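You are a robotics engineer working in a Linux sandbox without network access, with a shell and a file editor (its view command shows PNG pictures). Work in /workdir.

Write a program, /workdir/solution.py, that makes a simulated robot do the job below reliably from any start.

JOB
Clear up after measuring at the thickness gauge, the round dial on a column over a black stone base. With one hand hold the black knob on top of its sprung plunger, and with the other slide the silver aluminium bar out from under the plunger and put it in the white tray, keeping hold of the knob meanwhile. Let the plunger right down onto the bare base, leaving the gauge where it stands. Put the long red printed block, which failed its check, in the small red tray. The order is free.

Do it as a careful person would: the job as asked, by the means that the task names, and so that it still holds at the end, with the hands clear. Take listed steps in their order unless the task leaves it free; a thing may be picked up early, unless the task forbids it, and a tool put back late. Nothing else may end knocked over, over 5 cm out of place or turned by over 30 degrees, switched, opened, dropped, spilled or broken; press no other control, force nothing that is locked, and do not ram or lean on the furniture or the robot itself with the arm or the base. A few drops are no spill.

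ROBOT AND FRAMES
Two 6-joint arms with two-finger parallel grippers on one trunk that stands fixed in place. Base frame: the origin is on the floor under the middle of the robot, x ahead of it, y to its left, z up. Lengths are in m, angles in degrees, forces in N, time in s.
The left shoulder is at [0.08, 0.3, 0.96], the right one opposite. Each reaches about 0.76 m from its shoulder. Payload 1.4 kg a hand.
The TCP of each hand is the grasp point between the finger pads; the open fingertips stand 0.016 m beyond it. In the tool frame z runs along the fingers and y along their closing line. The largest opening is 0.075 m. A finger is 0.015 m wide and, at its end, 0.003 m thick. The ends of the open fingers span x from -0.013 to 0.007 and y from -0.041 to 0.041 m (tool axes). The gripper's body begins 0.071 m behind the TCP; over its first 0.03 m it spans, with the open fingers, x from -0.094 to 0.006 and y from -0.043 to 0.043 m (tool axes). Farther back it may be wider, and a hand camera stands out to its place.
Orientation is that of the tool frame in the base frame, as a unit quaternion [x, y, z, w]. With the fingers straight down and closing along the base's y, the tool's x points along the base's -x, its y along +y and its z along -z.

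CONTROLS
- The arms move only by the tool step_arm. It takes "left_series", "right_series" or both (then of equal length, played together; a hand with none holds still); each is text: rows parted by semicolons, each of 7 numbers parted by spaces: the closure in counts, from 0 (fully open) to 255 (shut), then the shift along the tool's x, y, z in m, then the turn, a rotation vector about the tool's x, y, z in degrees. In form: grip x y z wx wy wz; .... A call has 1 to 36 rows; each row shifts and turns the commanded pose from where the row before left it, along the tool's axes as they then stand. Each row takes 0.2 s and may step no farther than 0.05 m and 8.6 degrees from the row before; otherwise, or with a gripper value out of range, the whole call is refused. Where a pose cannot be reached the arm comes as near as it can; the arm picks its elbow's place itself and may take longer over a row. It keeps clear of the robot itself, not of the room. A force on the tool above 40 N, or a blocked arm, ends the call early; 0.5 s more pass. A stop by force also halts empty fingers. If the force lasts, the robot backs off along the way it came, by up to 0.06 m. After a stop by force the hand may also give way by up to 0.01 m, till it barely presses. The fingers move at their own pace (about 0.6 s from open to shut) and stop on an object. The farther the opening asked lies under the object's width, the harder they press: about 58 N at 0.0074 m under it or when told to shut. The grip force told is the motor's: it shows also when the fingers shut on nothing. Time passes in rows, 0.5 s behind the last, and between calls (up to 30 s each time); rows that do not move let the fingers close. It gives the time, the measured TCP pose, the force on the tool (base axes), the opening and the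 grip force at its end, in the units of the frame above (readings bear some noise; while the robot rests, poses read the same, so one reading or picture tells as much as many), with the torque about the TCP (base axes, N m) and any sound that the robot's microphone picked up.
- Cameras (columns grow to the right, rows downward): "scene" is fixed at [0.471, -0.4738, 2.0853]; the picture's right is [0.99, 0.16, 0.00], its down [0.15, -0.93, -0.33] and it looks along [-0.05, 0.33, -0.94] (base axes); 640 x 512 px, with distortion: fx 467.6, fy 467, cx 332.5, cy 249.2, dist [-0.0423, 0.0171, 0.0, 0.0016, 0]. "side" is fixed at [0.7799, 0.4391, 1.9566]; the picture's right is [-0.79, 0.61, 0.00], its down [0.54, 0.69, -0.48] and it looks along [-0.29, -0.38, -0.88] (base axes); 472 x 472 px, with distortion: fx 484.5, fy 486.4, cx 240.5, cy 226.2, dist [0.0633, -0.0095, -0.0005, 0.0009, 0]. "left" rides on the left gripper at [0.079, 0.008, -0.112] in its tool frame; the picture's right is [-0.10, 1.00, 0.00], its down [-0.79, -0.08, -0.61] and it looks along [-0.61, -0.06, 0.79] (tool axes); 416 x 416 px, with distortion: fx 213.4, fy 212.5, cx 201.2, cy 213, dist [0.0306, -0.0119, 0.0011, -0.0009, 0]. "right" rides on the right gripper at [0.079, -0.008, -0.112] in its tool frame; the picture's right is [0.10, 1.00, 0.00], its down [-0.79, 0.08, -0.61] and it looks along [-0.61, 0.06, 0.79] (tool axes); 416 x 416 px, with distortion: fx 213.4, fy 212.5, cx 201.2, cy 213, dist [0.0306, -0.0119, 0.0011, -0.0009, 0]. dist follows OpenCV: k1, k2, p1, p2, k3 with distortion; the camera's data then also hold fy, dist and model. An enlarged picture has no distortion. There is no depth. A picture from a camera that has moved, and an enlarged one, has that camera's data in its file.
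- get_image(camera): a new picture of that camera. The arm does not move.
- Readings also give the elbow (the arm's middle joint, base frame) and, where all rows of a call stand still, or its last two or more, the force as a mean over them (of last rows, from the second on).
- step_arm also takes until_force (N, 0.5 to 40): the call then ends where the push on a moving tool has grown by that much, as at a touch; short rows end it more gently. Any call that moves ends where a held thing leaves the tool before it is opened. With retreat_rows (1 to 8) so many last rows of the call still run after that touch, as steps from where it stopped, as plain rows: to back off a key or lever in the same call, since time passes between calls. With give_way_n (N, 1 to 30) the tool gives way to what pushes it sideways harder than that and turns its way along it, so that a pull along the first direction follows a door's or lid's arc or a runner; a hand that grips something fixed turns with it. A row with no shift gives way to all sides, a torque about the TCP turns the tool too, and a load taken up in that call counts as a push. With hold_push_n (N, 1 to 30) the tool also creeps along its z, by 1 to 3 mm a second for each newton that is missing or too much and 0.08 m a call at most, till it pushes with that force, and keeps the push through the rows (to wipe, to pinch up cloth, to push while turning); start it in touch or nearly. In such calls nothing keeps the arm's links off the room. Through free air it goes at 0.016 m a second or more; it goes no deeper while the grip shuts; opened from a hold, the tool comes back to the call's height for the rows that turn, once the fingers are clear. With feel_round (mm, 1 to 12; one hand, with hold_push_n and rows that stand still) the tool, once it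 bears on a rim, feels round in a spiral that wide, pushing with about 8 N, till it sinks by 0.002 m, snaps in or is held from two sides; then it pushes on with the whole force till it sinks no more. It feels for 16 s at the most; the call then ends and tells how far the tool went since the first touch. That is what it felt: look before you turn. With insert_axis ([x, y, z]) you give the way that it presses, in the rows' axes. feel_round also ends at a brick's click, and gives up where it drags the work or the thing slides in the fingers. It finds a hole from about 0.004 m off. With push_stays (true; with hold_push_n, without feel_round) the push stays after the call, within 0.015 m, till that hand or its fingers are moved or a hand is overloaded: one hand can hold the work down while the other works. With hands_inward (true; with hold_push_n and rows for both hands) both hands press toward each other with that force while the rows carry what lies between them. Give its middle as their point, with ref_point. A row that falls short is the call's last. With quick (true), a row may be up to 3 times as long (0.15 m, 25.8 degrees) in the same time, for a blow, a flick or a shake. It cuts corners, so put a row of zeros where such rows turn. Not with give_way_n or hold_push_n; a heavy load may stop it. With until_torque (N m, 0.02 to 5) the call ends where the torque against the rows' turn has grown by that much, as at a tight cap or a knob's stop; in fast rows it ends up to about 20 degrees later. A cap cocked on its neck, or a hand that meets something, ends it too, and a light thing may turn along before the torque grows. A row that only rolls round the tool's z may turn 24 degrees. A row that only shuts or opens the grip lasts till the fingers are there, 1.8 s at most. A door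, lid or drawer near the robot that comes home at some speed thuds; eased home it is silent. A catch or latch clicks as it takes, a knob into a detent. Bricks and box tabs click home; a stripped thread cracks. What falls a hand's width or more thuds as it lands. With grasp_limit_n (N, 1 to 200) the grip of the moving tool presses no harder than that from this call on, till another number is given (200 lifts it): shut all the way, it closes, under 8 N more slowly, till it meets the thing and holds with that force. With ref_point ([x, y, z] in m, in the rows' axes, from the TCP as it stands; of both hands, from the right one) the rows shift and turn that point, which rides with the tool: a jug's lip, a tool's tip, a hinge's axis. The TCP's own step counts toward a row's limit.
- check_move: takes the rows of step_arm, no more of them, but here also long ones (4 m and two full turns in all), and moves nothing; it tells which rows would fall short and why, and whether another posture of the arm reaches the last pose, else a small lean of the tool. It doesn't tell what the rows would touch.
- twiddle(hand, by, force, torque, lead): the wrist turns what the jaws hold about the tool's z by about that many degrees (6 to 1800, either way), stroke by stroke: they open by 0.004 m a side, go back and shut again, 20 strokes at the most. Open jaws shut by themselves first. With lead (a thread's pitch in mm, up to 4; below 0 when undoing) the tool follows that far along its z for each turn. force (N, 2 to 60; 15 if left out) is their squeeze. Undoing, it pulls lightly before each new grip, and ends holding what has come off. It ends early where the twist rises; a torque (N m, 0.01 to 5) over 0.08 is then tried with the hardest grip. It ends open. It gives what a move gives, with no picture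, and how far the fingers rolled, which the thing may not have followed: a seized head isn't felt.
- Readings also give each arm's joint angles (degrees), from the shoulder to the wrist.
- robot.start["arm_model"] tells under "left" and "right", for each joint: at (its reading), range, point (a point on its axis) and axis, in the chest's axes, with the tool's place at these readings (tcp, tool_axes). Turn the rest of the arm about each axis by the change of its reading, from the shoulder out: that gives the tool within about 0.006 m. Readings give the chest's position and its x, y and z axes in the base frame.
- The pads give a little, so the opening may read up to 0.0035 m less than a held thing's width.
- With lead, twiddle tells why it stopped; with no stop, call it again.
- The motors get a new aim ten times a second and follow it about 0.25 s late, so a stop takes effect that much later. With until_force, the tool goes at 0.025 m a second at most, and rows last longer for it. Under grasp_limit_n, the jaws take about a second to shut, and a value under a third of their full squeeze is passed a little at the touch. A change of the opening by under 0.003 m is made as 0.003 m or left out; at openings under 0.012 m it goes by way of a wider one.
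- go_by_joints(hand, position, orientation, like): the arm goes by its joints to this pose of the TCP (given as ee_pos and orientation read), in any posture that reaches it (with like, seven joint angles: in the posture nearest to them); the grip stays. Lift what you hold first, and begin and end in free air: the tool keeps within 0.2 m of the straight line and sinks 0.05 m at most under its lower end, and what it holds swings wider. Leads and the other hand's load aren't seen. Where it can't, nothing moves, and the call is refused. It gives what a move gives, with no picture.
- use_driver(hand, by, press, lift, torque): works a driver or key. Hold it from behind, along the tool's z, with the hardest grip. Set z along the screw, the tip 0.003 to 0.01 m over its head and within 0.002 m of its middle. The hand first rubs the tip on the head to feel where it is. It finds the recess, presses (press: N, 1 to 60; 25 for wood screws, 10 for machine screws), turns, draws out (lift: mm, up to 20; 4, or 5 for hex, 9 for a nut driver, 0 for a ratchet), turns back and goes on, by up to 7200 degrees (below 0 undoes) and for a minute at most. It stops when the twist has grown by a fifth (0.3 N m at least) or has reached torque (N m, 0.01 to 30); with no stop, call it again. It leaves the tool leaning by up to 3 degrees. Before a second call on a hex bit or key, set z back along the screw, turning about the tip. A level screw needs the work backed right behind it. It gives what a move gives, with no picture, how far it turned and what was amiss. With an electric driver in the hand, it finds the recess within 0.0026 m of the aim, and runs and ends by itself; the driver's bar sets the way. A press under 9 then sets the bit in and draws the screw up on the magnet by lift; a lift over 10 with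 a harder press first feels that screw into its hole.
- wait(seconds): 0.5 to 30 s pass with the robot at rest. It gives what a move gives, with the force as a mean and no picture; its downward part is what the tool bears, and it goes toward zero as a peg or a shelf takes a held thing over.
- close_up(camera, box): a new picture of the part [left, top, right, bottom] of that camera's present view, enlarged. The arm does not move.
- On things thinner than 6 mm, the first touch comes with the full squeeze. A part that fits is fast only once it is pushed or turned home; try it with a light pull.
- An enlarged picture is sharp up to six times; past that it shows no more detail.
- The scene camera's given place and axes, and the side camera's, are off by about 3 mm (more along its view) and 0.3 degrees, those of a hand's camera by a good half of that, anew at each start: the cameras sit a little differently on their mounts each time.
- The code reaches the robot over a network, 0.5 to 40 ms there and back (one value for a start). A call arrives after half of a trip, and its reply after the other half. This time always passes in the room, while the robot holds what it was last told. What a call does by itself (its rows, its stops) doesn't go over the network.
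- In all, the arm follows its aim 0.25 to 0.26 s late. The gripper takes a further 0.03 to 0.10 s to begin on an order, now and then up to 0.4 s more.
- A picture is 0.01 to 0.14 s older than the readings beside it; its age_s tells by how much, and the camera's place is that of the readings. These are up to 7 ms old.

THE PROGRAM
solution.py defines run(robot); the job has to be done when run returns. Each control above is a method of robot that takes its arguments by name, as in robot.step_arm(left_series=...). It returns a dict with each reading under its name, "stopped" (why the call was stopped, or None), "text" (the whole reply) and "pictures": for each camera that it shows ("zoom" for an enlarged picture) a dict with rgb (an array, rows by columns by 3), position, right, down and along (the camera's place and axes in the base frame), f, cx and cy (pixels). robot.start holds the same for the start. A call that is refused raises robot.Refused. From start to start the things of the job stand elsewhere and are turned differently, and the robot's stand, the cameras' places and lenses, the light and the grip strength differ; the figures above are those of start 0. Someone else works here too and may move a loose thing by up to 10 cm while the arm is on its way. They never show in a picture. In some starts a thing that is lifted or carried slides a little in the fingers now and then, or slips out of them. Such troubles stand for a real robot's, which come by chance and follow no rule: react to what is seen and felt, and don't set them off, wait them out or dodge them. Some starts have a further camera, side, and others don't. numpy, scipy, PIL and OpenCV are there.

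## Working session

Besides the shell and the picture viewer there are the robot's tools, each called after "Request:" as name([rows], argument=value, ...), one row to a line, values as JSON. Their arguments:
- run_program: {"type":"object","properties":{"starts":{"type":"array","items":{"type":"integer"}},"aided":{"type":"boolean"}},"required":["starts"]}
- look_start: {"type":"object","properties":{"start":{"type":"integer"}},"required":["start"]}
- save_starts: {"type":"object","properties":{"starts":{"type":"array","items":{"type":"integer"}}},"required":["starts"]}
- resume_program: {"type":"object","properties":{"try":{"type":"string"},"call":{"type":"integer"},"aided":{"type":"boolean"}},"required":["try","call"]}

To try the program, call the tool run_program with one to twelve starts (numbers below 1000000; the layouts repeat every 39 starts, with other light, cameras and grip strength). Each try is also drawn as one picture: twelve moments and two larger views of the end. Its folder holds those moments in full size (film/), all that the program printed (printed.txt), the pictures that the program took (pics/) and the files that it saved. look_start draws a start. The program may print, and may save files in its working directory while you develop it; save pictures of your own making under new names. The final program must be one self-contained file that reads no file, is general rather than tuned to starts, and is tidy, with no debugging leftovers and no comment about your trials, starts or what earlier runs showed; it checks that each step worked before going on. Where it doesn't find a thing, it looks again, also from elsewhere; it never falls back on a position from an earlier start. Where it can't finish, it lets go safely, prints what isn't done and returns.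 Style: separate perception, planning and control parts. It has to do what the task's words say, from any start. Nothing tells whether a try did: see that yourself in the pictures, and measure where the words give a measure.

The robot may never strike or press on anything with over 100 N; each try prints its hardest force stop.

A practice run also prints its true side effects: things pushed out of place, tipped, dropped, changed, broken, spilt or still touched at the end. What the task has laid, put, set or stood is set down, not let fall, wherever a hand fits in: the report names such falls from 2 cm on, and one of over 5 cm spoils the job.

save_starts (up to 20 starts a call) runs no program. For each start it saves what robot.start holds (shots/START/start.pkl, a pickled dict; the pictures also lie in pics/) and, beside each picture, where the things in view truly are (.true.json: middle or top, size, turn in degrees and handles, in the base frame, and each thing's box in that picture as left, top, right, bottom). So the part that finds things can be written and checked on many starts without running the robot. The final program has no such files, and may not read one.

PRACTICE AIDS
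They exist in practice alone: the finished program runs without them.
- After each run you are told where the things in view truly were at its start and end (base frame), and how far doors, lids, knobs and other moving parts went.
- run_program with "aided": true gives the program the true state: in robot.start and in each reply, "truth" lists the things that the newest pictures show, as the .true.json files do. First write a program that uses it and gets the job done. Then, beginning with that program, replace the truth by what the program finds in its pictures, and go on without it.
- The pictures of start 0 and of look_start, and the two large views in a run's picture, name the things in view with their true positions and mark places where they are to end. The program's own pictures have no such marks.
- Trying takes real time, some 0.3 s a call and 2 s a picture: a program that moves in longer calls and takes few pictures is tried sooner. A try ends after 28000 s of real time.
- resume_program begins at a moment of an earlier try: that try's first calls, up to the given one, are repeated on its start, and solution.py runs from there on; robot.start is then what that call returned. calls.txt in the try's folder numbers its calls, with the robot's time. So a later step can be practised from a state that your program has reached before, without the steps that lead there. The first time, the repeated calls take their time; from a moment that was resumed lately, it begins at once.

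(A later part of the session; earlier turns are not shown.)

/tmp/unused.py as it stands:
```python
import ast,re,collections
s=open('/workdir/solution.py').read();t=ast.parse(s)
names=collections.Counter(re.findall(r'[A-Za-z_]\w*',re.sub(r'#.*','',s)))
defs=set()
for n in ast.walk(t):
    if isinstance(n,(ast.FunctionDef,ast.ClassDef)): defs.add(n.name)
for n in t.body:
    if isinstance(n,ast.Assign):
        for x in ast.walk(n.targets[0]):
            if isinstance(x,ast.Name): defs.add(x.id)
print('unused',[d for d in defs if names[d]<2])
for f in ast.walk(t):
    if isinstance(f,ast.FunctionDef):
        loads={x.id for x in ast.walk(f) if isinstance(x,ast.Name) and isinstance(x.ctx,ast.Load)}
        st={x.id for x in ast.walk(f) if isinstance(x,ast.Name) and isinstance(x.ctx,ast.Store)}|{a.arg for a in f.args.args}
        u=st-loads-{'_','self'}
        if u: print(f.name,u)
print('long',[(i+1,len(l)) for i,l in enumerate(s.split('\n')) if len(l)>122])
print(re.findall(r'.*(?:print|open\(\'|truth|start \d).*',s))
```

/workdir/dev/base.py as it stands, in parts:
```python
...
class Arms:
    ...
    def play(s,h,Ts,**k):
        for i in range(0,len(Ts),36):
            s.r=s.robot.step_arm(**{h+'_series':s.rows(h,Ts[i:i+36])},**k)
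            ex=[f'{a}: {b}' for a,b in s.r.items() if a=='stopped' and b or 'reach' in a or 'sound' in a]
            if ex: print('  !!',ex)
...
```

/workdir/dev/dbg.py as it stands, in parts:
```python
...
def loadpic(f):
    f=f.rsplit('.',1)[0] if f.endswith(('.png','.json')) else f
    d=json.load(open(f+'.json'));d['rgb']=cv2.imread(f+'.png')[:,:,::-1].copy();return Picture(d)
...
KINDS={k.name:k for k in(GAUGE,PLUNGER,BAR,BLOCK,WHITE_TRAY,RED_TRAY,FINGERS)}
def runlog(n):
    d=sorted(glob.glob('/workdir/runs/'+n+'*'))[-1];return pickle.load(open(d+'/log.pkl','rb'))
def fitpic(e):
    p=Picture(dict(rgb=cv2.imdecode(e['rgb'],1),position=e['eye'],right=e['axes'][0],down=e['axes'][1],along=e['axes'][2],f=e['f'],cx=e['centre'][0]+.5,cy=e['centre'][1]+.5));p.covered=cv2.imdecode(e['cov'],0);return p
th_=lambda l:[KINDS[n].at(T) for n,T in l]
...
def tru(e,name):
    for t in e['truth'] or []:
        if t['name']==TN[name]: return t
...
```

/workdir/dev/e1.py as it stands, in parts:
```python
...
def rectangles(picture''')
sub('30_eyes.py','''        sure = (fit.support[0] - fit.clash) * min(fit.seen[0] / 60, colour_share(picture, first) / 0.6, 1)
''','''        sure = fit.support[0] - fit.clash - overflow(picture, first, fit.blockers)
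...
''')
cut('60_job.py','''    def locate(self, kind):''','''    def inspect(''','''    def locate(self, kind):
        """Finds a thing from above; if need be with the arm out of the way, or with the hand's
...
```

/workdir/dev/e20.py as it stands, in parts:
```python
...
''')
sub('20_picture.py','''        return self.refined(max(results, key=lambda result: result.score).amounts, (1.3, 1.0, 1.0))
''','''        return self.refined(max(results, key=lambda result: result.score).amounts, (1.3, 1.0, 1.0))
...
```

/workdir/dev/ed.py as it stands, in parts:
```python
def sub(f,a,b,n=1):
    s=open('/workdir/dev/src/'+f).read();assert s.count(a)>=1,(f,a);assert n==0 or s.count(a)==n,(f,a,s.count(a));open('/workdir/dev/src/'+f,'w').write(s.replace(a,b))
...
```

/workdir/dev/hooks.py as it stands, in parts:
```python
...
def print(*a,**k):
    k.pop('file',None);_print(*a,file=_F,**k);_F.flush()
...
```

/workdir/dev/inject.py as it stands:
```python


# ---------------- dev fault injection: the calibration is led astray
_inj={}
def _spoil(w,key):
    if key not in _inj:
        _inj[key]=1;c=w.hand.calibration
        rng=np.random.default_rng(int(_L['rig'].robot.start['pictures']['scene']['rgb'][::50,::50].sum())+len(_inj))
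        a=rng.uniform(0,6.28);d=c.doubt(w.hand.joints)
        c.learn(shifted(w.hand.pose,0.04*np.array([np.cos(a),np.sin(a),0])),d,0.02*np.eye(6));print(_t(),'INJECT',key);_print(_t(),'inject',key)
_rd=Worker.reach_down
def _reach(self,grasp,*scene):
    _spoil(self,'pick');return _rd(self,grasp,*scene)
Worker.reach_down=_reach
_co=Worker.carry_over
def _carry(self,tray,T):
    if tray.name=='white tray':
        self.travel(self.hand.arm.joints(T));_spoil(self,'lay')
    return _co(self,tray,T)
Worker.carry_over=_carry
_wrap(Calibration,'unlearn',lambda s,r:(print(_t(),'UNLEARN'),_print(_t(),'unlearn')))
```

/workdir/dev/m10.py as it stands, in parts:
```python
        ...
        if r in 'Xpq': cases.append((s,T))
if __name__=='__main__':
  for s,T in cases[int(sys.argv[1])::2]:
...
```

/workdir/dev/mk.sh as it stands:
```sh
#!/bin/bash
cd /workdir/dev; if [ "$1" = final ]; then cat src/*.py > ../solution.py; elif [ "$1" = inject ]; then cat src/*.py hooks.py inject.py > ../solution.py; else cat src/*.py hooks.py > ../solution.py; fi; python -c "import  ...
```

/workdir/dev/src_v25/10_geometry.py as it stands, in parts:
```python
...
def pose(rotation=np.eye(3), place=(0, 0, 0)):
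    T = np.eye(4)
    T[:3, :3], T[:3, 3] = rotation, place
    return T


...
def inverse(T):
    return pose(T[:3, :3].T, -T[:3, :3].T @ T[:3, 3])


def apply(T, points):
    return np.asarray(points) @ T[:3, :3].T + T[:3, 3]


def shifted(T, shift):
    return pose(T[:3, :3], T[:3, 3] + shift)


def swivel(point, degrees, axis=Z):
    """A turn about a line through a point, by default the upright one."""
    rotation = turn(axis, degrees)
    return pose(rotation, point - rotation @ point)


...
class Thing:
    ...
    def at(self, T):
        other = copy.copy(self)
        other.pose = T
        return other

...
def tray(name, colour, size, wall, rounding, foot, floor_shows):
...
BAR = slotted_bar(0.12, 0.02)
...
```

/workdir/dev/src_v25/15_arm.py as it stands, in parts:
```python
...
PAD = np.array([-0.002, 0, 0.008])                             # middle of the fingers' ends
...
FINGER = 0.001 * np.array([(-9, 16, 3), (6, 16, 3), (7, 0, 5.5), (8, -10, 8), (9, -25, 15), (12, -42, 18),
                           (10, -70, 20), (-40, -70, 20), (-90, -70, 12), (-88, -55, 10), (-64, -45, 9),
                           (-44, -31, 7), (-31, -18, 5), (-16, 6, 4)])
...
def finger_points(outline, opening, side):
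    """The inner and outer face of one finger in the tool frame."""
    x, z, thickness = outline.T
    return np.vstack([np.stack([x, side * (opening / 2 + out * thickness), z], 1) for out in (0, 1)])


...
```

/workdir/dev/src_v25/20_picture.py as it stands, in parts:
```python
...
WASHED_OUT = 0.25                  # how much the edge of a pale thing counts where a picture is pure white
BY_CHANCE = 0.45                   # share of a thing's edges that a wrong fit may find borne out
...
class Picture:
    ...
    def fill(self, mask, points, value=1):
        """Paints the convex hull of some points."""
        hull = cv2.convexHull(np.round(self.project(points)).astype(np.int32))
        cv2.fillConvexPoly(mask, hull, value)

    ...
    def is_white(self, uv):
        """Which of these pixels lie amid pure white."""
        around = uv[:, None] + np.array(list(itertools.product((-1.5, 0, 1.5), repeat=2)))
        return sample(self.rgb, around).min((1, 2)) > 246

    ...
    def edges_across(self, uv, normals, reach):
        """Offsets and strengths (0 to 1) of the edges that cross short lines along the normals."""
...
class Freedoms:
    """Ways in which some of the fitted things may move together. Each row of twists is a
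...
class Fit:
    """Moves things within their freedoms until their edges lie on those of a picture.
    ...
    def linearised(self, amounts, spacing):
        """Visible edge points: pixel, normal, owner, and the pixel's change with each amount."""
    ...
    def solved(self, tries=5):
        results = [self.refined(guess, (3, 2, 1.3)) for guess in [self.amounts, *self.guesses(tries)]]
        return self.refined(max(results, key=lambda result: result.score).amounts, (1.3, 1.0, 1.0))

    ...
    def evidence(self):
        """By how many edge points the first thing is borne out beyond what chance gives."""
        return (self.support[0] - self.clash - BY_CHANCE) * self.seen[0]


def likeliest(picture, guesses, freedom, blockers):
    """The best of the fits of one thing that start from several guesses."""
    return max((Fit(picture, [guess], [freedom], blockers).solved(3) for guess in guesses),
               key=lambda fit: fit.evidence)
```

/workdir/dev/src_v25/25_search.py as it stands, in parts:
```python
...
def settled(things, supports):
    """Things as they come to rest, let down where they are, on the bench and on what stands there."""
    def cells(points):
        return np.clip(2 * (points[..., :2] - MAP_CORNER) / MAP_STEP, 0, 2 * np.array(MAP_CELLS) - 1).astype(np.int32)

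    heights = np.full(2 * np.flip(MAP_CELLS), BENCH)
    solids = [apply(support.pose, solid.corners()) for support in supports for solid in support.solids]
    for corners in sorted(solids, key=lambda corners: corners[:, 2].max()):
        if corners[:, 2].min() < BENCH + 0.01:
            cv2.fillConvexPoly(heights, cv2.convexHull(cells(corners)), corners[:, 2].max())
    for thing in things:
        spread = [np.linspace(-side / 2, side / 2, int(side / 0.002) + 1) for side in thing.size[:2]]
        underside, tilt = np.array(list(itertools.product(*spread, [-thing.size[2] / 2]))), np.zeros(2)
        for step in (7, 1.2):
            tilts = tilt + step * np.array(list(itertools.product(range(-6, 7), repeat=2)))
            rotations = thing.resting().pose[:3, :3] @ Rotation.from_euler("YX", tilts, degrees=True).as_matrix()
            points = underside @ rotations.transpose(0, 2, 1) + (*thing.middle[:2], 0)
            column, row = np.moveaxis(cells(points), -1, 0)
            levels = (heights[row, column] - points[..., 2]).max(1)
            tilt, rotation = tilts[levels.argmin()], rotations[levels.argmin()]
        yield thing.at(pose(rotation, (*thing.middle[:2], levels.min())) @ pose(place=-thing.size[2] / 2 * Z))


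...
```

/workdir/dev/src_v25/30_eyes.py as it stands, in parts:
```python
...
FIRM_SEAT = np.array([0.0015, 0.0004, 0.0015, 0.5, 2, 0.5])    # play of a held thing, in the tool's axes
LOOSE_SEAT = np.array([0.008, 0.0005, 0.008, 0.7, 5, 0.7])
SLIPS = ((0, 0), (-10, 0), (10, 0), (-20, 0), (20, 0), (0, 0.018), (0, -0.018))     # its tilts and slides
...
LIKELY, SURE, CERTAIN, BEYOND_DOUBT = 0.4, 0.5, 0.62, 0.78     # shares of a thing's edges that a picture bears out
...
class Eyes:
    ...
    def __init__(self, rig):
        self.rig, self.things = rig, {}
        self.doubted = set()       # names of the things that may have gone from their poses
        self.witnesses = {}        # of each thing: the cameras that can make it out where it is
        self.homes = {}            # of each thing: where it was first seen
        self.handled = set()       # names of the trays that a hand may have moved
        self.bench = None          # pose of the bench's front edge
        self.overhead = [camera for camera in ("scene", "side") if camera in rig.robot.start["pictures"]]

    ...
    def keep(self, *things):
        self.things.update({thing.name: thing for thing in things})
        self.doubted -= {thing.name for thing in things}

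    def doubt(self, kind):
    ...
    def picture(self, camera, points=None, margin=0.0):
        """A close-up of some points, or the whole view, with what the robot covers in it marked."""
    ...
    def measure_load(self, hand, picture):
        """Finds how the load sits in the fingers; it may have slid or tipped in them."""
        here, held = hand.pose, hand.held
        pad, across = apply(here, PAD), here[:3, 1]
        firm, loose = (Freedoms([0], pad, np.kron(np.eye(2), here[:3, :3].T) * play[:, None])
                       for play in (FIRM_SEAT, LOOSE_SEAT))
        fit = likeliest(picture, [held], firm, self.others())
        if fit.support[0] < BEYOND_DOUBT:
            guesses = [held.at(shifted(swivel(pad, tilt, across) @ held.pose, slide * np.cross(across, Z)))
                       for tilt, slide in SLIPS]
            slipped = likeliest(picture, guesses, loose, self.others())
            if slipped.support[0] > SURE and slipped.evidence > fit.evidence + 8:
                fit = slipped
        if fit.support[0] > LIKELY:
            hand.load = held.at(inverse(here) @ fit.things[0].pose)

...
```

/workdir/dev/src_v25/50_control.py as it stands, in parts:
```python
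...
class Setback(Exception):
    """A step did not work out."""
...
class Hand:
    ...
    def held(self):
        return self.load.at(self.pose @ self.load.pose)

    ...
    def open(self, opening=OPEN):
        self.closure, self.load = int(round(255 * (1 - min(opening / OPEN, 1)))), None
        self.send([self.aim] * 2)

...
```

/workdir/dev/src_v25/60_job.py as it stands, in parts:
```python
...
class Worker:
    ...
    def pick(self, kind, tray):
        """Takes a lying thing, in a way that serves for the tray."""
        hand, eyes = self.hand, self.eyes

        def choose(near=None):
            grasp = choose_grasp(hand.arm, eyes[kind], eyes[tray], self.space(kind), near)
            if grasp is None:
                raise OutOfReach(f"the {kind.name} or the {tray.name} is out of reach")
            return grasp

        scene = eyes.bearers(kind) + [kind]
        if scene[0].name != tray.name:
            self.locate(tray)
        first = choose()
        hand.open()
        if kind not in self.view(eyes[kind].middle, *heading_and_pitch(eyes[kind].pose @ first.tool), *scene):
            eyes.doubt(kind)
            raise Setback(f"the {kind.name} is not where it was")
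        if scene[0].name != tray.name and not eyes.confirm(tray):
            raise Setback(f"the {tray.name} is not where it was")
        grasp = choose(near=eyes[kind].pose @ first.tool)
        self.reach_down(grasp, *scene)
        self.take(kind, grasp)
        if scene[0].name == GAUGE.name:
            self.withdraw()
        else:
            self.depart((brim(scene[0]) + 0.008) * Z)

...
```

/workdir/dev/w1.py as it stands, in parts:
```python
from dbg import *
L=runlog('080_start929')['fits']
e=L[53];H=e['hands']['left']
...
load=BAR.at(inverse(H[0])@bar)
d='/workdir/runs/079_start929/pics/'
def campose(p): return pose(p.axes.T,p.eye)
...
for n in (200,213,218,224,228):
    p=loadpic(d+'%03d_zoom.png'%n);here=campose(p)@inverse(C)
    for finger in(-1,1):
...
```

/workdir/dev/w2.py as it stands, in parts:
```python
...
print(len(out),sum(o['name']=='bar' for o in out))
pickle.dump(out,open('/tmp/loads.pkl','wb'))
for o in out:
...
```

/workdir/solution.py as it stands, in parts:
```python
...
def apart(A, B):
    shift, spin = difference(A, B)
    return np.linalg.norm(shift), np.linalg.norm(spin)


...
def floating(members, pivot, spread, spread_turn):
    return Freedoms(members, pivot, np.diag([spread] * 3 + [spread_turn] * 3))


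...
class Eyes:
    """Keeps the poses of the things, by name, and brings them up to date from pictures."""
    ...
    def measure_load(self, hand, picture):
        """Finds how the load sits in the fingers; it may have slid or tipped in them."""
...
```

```bash
cd /workdir/dev; export OMP_NUM_THREADS=1; head -30 src/10_geometry.py; cat > w3.py <<'EOF'
from dbg import *
from scipy.spatial import cKDTree
def ev2(fit,r=2.2):
    uv,normals,owner,_=fit.linearised(fit.amounts,4)
    if len(uv)<10: return 0,0
    offsets,strength=fit.picture.edges_across(uv,normals,4)
    found=(strength*np.exp(-0.5*offsets**2)).max(1)
    w=1/cKDTree(uv).query_ball_point(uv,r,return_length=True)
    pale=fit.start[0].colour=='pale'
    counts=np.where(pale&fit.picture.is_white(uv),WASHED_OUT,1)
    sup=(w@found)/max(w@counts,1)
    return (sup-fit.clash-BY_CHANCE)*w.sum(),(fit.support[0]-fit.clash-BY_CHANCE)*w.sum()
def study(p,held,here,others,label):
    tilt=lambda th: np.degrees(np.arcsin(th.pose[2,0]*np.sign(th.pose[:3,0]@here[:3,2])))
    pad,across=apply(here,PAD),here[:3,1]
    firm,loose=(Freedoms([0],pad,np.kron(np.eye(2),here[:3,:3].T)*play[:,None]) for play in(FIRM_SEAT,LOOSE_SEAT))
    fit=likeliest(p,[held],firm,others)
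    s='%s held %.0f firm %.2f/%d ev %.1f %s t%.0f'%(label,tilt(held),fit.support[0],fit.seen[0],fit.evidence,np.round(ev2(fit),1),tilt(fit.things[0]))
    if fit.support[0]>=BEYOND_DOUBT: return s,False
    fs=[Fit(p,[held.at(shifted(swivel(pad,t,across)@held.pose,sl*np.cross(across,Z)))],[loose],others).solved(3) for t,sl in SLIPS]
    a=max(fs,key=lambda f:f.evidence);b=max(fs,key=lambda f:ev2(f)[0])
    old=a.support[0]>SURE and a.evidence>fit.evidence+8
    new=b.support[0]>SURE and ev2(b)[0]>ev2(fit)[0]+8
    s+=' | old %.2f/%d %.1f t%.0f %s | new %.2f/%d %s t%.0f %s'%(a.support[0],a.seen[0],a.evidence,tilt(a.things[0]),old,b.support[0],b.seen[0],np.round(ev2(b),1),tilt(b.things[0]),new)
    return s,True
if __name__=='__main__':
    L=runlog('080_start929')['fits']
    e=L[53];H=e['hands']['left']
    bar=[T for n,T in e['bl'] if n=='bar'][0]
    load=BAR.at(inverse(H[0])@bar)
    d='/workdir/runs/079_start929/pics/'
    def campose(p): return pose(p.axes.T,p.eye)
    pe=fitpic(e);C=inverse(H[0])@campose(pe)
    for n in (200,213,218,224,228):
        p=loadpic(d+'%03d_zoom.png'%n);here=campose(p)@inverse(C)
        for finger in(-1,1):
            p.fill(p.covered,apply(here,finger_points(FINGER,0.0193,finger)))
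        p.covered=cv2.dilate(p.covered,np.ones((7,7),np.uint8))
        print(study(p,load.at(here@load.pose),here,[],n)[0])
    for o in pickle.load(open('/tmp/loads.pkl','rb')):
        e=o['e'];here=e['hands'][e['cam']][0]
        others=[t for t in th_(e['bl'])+th_(e['start']) if t.name!=o['name']]
        s,loose=study(fitpic(e),KINDS[o['name']].at(here@o['prior']),here,others,'%s k%d %s'%(o['run'],o['k'],o['name']))
        t=tru(e,o['name'])
        if loose: print(s,'true',t and t.get('tilt'))
EOF
ls /tmp/loads.pkl; time PYTHONPATH=.:$PYTHONPATH python w3.py
```

```text
"""Clears up at the thickness gauge: the red block goes into the red tray; then one hand holds the
plunger's knob while the other slides the bar out and lays it in the white tray, and the plunger is
let down onto the base.

Geometry    poses, the shapes of the things and the arms' kinematics.
Perception  fits those shapes to the edges in pictures. The fixed cameras find the things; a hand's
            camera measures where the hand truly is beside them, and how its load sits.
Planning    free paths, grasps, ways into a tray, and where to bring a tray that is too far off.
Control     moves the soft arms in short corrected steps, and checks each skill as it goes.

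Lengths are in m and angles in degrees; a pose is a 4 x 4 matrix, in the base frame unless said otherwise.
"""

import collections
import contextlib
import copy
import itertools

import cv2
import numpy as np
from scipy.spatial.transform import Rotation

# ======================================================================================
# Geometry: poses, solids and the shapes of the things
# ======================================================================================

BENCH = 0.86                       # height of the bench top
X, Y, Z = np.eye(3)


/tmp/loads.pkl
200 held 5 firm 0.06/23 ev -9.0 [-8.1 -8.1] t4 | old 0.68/12 2.8 t4 True | new 0.68/12 [3.8 2.8] t4 True
213 held -10 firm 0.03/34 ev -14.2 [-11.9 -11.9] t-10 | old 0.65/18 3.7 t-11 True | new 0.65/18 [2.7 3.7] t-11 True
218 held -11 firm 0.05/34 ev -13.6 [-12.1 -12. ] t-11 | old 0.71/44 11.5 t-4 True | new 0.71/44 [4.9 6.5] t-4 True
224 held -18 firm 0.04/35 ev -14.5 [-12.9 -12.9] t-18 | old 0.65/20 4.0 t-19 True | new 0.65/20 [4.4 3.6] t-19 True
228 held -17 firm 0.07/36 ev -13.8 [-11.9 -11.9] t-18 | old 0.43/43 -0.7 t-20 False | new 0.43/43 [ 2.1 -0.4] t-20 False
050_start748 k75 bar held -10 firm 0.73/54 ev 14.9 [7.9 9.3] t-10 | old 0.73/54 15.0 t-10 False | new 0.73/54 [7.5 9.5] t-10 False true 10
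050_start823 k47 bar held -15 firm 0.50/25 ev 1.3 [0.9 1.3] t-15 | old 0.56/31 3.4 t-8 False | new 0.53/26 [2.3 1.9] t-15 False true 15
050_start823 k48 bar held -15 firm 0.64/52 ev 9.9 [4.6 5.9] t-16 | old 0.63/51 9.2 t-16 False | new 0.63/51 [3.6 5.4] t-16 False true 15
050_start824 k90 bar held -6 firm 0.62/70 ev 11.6 [11.3  9.1] t-6 | old 0.62/70 11.8 t-6 False | new 0.62/70 [12.5  9.5] t-6 False true 6
050_start824 k91 bar held -6 firm 0.61/71 ev 11.6 [12.3  9.3] t-6 | old 0.61/73 11.6 t-6 False | new 0.61/73 [12.1  8.7] t-6 False true 6
054_start829 k70 bar held -5 firm 0.60/59 ev 8.9 [6.6 7.2] t-5 | old 0.59/56 7.8 t-5 False | new 0.54/60 [6.3 4.3] t-4 False true 5
054_start829 k71 bar held -5 firm 0.62/59 ev 10.0 [7.8 7.8] t-5 | old 0.59/56 7.7 t-6 False | new 0.59/56 [7.1 6. ] t-6 False true 5
055_start748 k54 bar held -15 firm 0.58/55 ev 7.1 [4.3 5.1] t-16 | old 0.62/56 9.4 t-16 False | new 0.62/56 [5.8 6.5] t-16 False true 16
055_start748 k55 bar held -15 firm 0.63/61 ev 11.2 [6.5 7.9] t-15 | old 0.66/63 13.0 t-15 False | new 0.66/63 [7.5 8.8] t-15 False true 15
055_start824 k91 bar held -6 firm 0.60/64 ev 9.5 [8.6 7.4] t-6 | old 0.68/57 13.4 t-8 False | new 0.68/57 [10.  10.2] t-8 False true 9
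055_start824 k92 bar held -6 firm 0.59/63 ev 9.0 [7.4 7.3] t-7 | old 0.61/62 10.1 t-7 False | new 0.61/62 [8.7 8.3] t-7 False true 8
055_start824 k93 bar held -7 firm 0.63/61 ev 11.1 [9.5 8.4] t-7 | old 0.62/64 11.2 t-7 False | new 0.62/64 [9.7 8.1] t-7 False true 8
055_start824 k94 bar held -7 firm 0.64/61 ev 11.4 [9.6 9.1] t-7 | old 0.61/62 9.8 t-7 False | new 0.61/62 [8.5 8. ] t-7 False true 8
055_start824 k95 bar held -6 firm 0.55/64 ev 6.1 [6.3 4.7] t-6 | old 0.64/61 11.3 t-7 False | new 0.64/61 [10.1  8.8] t-7 False true 7
056_start829 k49 bar held -5 firm 0.58/51 ev 6.9 [6. 5.] t-5 | old 0.72/28 7.7 t-7 False | new 0.60/49 [6.2 5.9] t-4 False true 8
056_start829 k50 bar held -5 firm 0.68/56 ev 13.0 [11.5 10.4] t-4 | old 0.72/55 14.8 t-6 False | new 0.72/55 [10.9 10.6] t-6 False true 7
057_start830 k62 bar held -17 firm 0.75/51 ev 15.1 [13.4 12.5] t-18 | old 0.73/49 13.9 t-18 False | new 0.72/50 [13.5 11.5] t-17 False true 17
057_start830 k63 bar held -6 firm 0.76/57 ev 17.4 [15.  14.5] t-6 | old 0.78/54 18.0 t-6 False | new 0.78/54 [15.9 14.9] t-6 False true 5
057_start831 k17 block held -13 firm 0.77/135 ev 42.7 [46.7 38.7] t-13 | old 0.85/140 56.5 t-12 True | new 0.82/139 [53.3 47.1] t-13 False true 12
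057_start831 k37 bar held -15 firm 0.69/51 ev 12.0 [10.   9.5] t-15 | old 0.69/52 12.4 t-15 False | new 0.69/52 [10.5  9.6] t-15 False true 15
057_start831 k39 bar held -6 firm 0.59/49 ev 6.9 [6.1 4.7] t-6 | old 0.63/52 9.5 t-3 False | new 0.62/53 [8.2 7.9] t-3 False true 3
057_start833 k46 bar held -16 firm 0.75/77 ev 23.4 [19.6 18.5] t-16 | old 0.77/75 23.8 t-16 False | new 0.77/75 [19.9 17.7] t-16 False true 15
057_start833 k47 bar held -0 firm 0.64/74 ev 13.9 [14.2 11.2] t-0 | old 0.63/77 13.9 t-0 False | new 0.63/77 [14.1 10.7] t-0 False true 1
057_start833 k48 bar held -0 firm 0.71/82 ev 21.1 [18.  16.2] t-0 | old 0.71/83 21.7 t-0 False | new 0.71/83 [18.9 16.3] t-0 False true 0
064_start845 k18 block held 11 firm 0.66/125 ev 25.6 [27.4 24.8] t11 | old 0.76/123 38.3 t11 True | new 0.76/123 [37.1 36. ] t11 True true 11
065_start2032 k49 bar held -10 firm 0.78/45 ev 14.7 [10.9 10.3] t-10 | old 0.80/43 14.9 t-10 False | new 0.80/43 [10.6 10.8] t-10 False true 11
065_start2035 k61 bar held -15 firm 0.10/55 ev -19.2 [-11.6 -13. ] t-16 | old 0.55/36 3.7 t-9 True | new 0.48/71 [4.  1.8] t-5 False true 13
065_start2035 k62 bar held -15 firm 0.42/40 ev -1.1 [-1.8 -0.7] t-15 | old 0.61/66 10.6 t-24 True | new 0.61/66 [9.2 6.5] t-24 True true 19
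065_start2035 k63 bar held -15 firm 0.62/57 ev 9.8 [7.3 6.9] t-15 | old 0.70/54 13.3 t-6 False | new 0.70/54 [ 9.4 10. ] t-6 False true 10
065_start2035 k64 bar held -15 firm 0.64/59 ev 11.0 [9.  7.2] t-15 | old 0.77/56 17.9 t-6 False | new 0.77/56 [12.3 12.7] t-6 False true 10
065_start2038 k44 bar held -5 firm 0.49/53 ev 2.2 [2.2 1.8] t-4 | old 0.63/48 8.5 t-7 False | new 0.63/48 [3.6 6.4] t-7 False true 7
065_start2038 k45 bar held -5 firm 0.65/56 ev 11.3 [8.9 9.1] t-7 | old 0.67/56 12.2 t-7 False | new 0.86/29 [11.3 11.5] t-13 False true 7
065_start2038 k46 bar held -6 firm 0.76/55 ev 17.1 [13.2 13.5] t-7 | old 0.75/54 16.3 t-7 False | new 0.75/54 [12.6 13. ] t-7 False true 6
065_start2038 k47 bar held -6 firm 0.75/55 ev 16.4 [12.9 12.8] t-6 | old 0.73/54 15.0 t-6 False | new 0.73/54 [12.4 12.2] t-6 False true 6
065_start2058 k42 bar held -5 firm 0.58/64 ev 8.2 [8.1 6.9] t-5 | old 0.53/71 5.8 t-4 False | new 0.53/71 [5.8 4.5] t-4 False true 5
065_start2058 k43 bar held -5 firm 0.64/65 ev 12.5 [11.5 10. ] t-6 | old 0.67/66 14.5 t-6 False | new 0.67/66 [13.  11.7] t-6 False true 6
065_start2060 k81 bar held -10 firm 0.74/26 ev 7.6 [7.8 7.3] t-10 | old 0.64/46 8.9 t-5 False | new 0.64/46 [7.9 6. ] t-5 False true 10
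065_start2060 k82 bar held -10 firm 0.74/27 ev 7.9 [8.  7.6] t-10 | old 0.81/25 9.0 t-10 False | new 0.81/25 [8.6 9. ] t-10 False true 10
065_start2077 k45 bar held -5 firm 0.57/60 ev 7.5 [7.  5.9] t-5 | old 0.57/61 7.5 t-5 False | new 0.57/61 [6.4 6.3] t-5 False true 5
065_start2077 k46 bar held -5 firm 0.62/60 ev 9.9 [8.1 7.9] t-5 | old 0.64/59 10.9 t-5 False | new 0.64/59 [9.2 8.9] t-5 False true 5
075_start897 k54 bar held -5 firm 0.51/62 ev 3.7 [8.2 3.1] t-8 | old 0.73/53 14.7 t-10 True | new 0.73/53 [12.1 12.3] t-10 False true 11
075_start897 k55 bar held -10 firm 0.76/59 ev 18.4 [15.4 14.7] t-10 | old 0.75/58 17.1 t-10 False | new 0.75/58 [14.2 14.1] t-10 False true 11
075_start897 k57 bar held -6 firm 0.59/55 ev 7.7 [9.  6.1] t-7 | old 0.79/51 17.4 t-8 True | new 0.79/51 [12.7 11.8] t-8 False true 11
075_start897 k58 bar held -5 firm 0.72/53 ev 14.5 [ 8.6 10.1] t-5 | old 0.72/52 14.3 t-5 False | new 0.72/52 [ 8.8 10.1] t-5 False true 7
075_start897 k59 bar held -5 firm 0.67/54 ev 12.0 [7.9 8.2] t-5 | old 0.68/53 12.0 t-5 False | new 0.68/53 [7.8 8.4] t-5 False true 7
075_start897 k69 bar held -5 firm 0.71/52 ev 13.3 [10.8 10.2] t-4 | old 0.69/54 13.0 t-4 False | new 0.69/54 [ 9.4 10.1] t-4 False true 7
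075_start897 k70 bar held -2 firm 0.68/37 ev 8.6 [7.1 6.3] t-2 | old 0.66/39 8.4 t-2 False | new 0.66/39 [6.2 6. ] t-2 False true 7
075_start897 k80 bar held -5 firm 0.56/44 ev 4.7 [7.2 3.6] t-5 | old 0.75/30 9.0 t-7 False | new 0.75/30 [8.1 9. ] t-7 False true 10
075_start897 k81 bar held -5 firm 0.45/48 ev 0.1 [1.7 0. ] t-5 | old 0.56/52 5.9 t-18 False | new 0.56/52 [5.8 3.6] t-18 False true 10
075_start897 k91 bar held -5 firm 0.61/45 ev 7.3 [7.4 5.8] t-5 | old 0.60/46 6.9 t-5 False | new 0.60/46 [7.5 5.3] t-5 False true 10
075_start897 k92 bar held -5 firm 0.56/45 ev 4.8 [5.8 3.7] t-5 | old 0.72/33 9.1 t-8 False | new 0.72/33 [7.9 8. ] t-8 False true 10
075_start897 k93 bar held -5 firm 0.69/51 ev 12.2 [6.5 8.2] t-6 | old 0.61/56 8.7 t-4 False | new 0.61/56 [6.3 6.3] t-4 False true 11
075_start897 k94 bar held -6 firm 0.76/48 ev 15.1 [10.2 11. ] t-6 | old 0.70/52 13.3 t-4 False | new 0.70/52 [ 9.6 10.9] t-4 False true 11
075_start897 k115 bar held -5 firm 0.61/38 ev 6.0 [5.7 4.8] t-3 | old 0.61/44 7.0 t-17 False | new 0.61/44 [8.1 4.5] t-17 False true 13
075_start897 k116 bar held -3 firm 0.54/40 ev 3.7 [4.2 2.9] t-3 | old 0.59/47 6.8 t-3 False | new 0.47/45 [1.7 0.9] t-1 False true 13
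075_start897 k125 bar held -4 firm 0.54/38 ev 3.5 [4.6 2.7] t-5 | old 0.54/50 4.4 t-4 False | new 0.53/39 [3.9 2.1] t-6 False true 14
075_start897 k126 bar held -5 firm 0.45/40 ev -0.1 [ 2.9 -0. ] t-6 | old 0.54/45 4.2 t-4 False | new 0.53/36 [4.4 2.2] t-6 False true 14
075_start897 k136 bar held -5 firm 0.55/44 ev 4.4 [5.7 3.3] t-5 | old 0.53/49 3.9 t-2 False | new 0.53/49 [6.3 3. ] t-2 False true 13
075_start897 k137 bar held -5 firm 0.57/41 ev 4.8 [5.  3.9] t-5 | old 0.62/52 8.7 t-17 False | new 0.62/52 [7.4 5.4] t-17 False true 13
075_start897 k147 bar held -5 firm 0.50/39 ev 1.8 [3.3 1.4] t-5 | old 0.56/47 5.2 t-4 False | new 0.47/39 [2.9 0.4] t-5 False true 13
075_start897 k148 bar held -5 firm 0.58/37 ev 4.6 [4.8 3.2] t-5 | old 0.57/45 5.3 t-4 False | new 0.57/36 [4.7 3. ] t-5 False true 13
076_start897 k54 bar held -6 firm 0.56/55 ev 5.9 [5.2 4.8] t-8 | old 0.67/54 11.9 t-9 False | new 0.67/54 [10.8 10.1] t-9 False true 9
076_start897 k55 bar held -5 firm 0.50/54 ev 2.8 [6.  2.1] t-7 | old 0.67/51 11.3 t-8 True | new 0.67/51 [10.1  7.7] t-8 False true 10
076_start897 k56 bar held -5 firm 0.71/52 ev 13.6 [9.4 9.6] t-5 | old 0.71/51 13.3 t-5 False | new 0.71/51 [9.9 9.4] t-5 False true 7
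076_start897 k57 bar held -5 firm 0.70/51 ev 12.7 [8.8 9.5] t-5 | old 0.66/53 11.1 t-4 False | new 0.66/53 [8.2 8.6] t-4 False true 6
real	0m50.445s
user	0m52.022s
sys	0m1.733s
```

```bash
cd /workdir/dev; export OMP_NUM_THREADS=1; cat > e22.py <<'EOF'
from ed import *
sub('20_picture.py','''        return (self.support[0] - self.clash - BY_CHANCE) * self.seen[0]
''','''        return (self.support[0] - self.clash - BY_CHANCE) * self.seen[0]

    @property
    def distinct_evidence(self):
        """The same for a thing that may be seen end on: points that fall together count once."""
        uv = self.linearised(self.amounts, 4)[0]
        crowds = (np.linalg.norm(uv[:, None] - uv, axis=2) < 2.2).sum(1)
        return self.evidence * (1 / crowds).sum() / max(len(uv), 1)
''')
sub('30_eyes.py','slipped.evidence > fit.evidence + 8','slipped.distinct_evidence > fit.distinct_evidence + 6')
sub('30_eyes.py','''        self.handled = set()       # names of the trays that a hand may have moved
''','''        self.visits = {}           # of each tray: where its middle was when a load first came over it
        self.handled = set()       # names of the trays that a hand may have moved
''')
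sub('30_eyes.py','''        self.things.update({thing.name: thing for thing in things})
        self.doubted -= {thing.name for thing in things}
''','''        for thing in things:
            self.things[thing.name] = thing
            self.doubted.discard(thing.name)
            if np.linalg.norm(thing.middle - self.visits.get(thing.name, thing.middle)) > 0.025:
                self.handled.add(thing.name)
''')
sub('60_job.py','''            raise Setback(f"the {tray.name} is not where it was")

    def lay(self, tray):''','''            raise Setback(f"the {tray.name} is not where it was")
        eyes.visits.setdefault(tray.name, eyes[tray].middle)

    def lay(self, tray):''')
EOF
PYTHONPATH=.:$PYTHONPATH python e22.py; diff -r src src_v25; grep -n "keep(" src/*.py
```

```text
diff -r src/20_picture.py src_v25/20_picture.py
237,243d236
<     @property
<     def distinct_evidence(self):
<         """The same for a thing that may be seen end on: points that fall together count once."""
<         uv = self.linearised(self.amounts, 4)[0]
<         crowds = (np.linalg.norm(uv[:, None] - uv, axis=2) < 2.2).sum(1)
<         return self.evidence * (1 / crowds).sum() / max(len(uv), 1)
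< 
diff -r src/30_eyes.py src_v25/30_eyes.py
110d109
<         self.visits = {}           # of each tray: where its middle was when a load first came over it
125,129c124,125
<         for thing in things:
<             self.things[thing.name] = thing
<             self.doubted.discard(thing.name)
<             if np.linalg.norm(thing.middle - self.visits.get(thing.name, thing.middle)) > 0.025:
<                 self.handled.add(thing.name)
---
>         self.things.update({thing.name: thing for thing in things})
>         self.doubted -= {thing.name for thing in things}
284c280
<             if slipped.support[0] > SURE and slipped.distinct_evidence > fit.distinct_evidence + 6:
---
>             if slipped.support[0] > SURE and slipped.evidence > fit.evidence + 8:
diff -r src/60_job.py src_v25/60_job.py
267d266
<         eyes.visits.setdefault(tray.name, eyes[tray].middle)
src/30_eyes.py:124:    def keep(self, *things):
src/30_eyes.py:240:            self.keep(*best)
src/30_eyes.py:256:                self.keep(*things)
src/30_eyes.py:312:        self.keep(*(fit.things[k].at(inverse(error) @ fit.things[k].pose) for k in seen))
src/30_eyes.py:333:                self.keep(found)
src/60_job.py:185:        self.eyes.keep(self.fallen())
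src/60_job.py:241:        eyes.keep(push.outcome)
src/60_job.py:405:            eyes.keep(self.fallen())
src/60_job.py:406:            eyes.keep(*(thing.at(eyes[tray].pose @ inverse(stood.pose) @ thing.pose) for thing in contents))
src/60_job.py:455:        self.eyes.keep(plunger_on(self.eyes[GAUGE].pose, reached))
src/60_job.py:481:        self.eyes.keep(plunger_on(self.eyes[GAUGE].pose, self.plunger_rest()))
src/60_job.py:517:            eyes.keep(bar)
src/60_job.py:547:                self.eyes.keep(self.fallen())
```

```bash
cd /workdir/dev; export OMP_NUM_THREADS=1; ./mk.sh final; cp ../solution.py final_v26.py; rm -rf src_v26; cp -r src src_v26; python /tmp/unused.py; awk 'length>120' src/*.py; cat > w4.py <<'EOF'
from dbg import *
class H: pass
eyes=Eyes.__new__(Eyes)
for o in pickle.load(open('/tmp/loads.pkl','rb'))[::6]:
    e=o['e'];here=e['hands'][e['cam']][0]
    eyes.things={t.name:t for t in th_(e['bl'])+th_(e['start']) if t.name!=o['name']}
    h=H();h.pose=here;h.held=KINDS[o['name']].at(here@o['prior']);h.load=KINDS[o['name']].at(o['prior'])
    eyes.measure_load(h,fitpic(e))
    print(o['run'],o['k'],o['name'],np.round(apart(h.load.pose,o['post']),4))
p=fitpic(e);p.covered[:]=1
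f=Fit(p,[h.held],[floating([0],h.held.middle,0.003,2)]).solved();print(f.distinct_evidence)
EOF
PYTHONPATH=.:$PYTHONPATH python w4.py
```

```text
2905 ../solution.py
unused ['__getitem__']
own_edges {'eye'}
hides {'eye'}
own_edges {'eye'}
long []
['    """Whether the middle of a thing is over the footprint of another."""', '    """Poses on the bench at which the picture shows the thing\'s footprint at the given height."""', '            print(f"Not done: {what}, because {setback}.")']
050_start617 31 block [0. 0.]
050_start823 18 block [0. 0.]
050_start824 50 block [0. 0.]
055_start748 29 block [0. 0.]
055_start823 67 bar [0. 0.]
055_start824 94 bar [0. 0.]
057_start830 41 block [0. 0.]
057_start833 23 block [0. 0.]
064_start843 18 block [0. 0.]
065_start2032 18 block [0. 0.]
065_start2035 34 block [0. 0.]
065_start2038 18 block [0. 0.]
065_start2058 42 bar [0. 0.]
065_start2077 17 block [0. 0.]
071_start2049 45 block [0. 0.]
075_start897 29 block [0. 0.]
075_start897 58 bar [0. 0.]
075_start897 91 bar [0. 0.]
075_start897 115 bar [0. 0.]
075_start897 147 bar [0. 0.]
076_start897 57 bar [0. 0.]
-0.0
```

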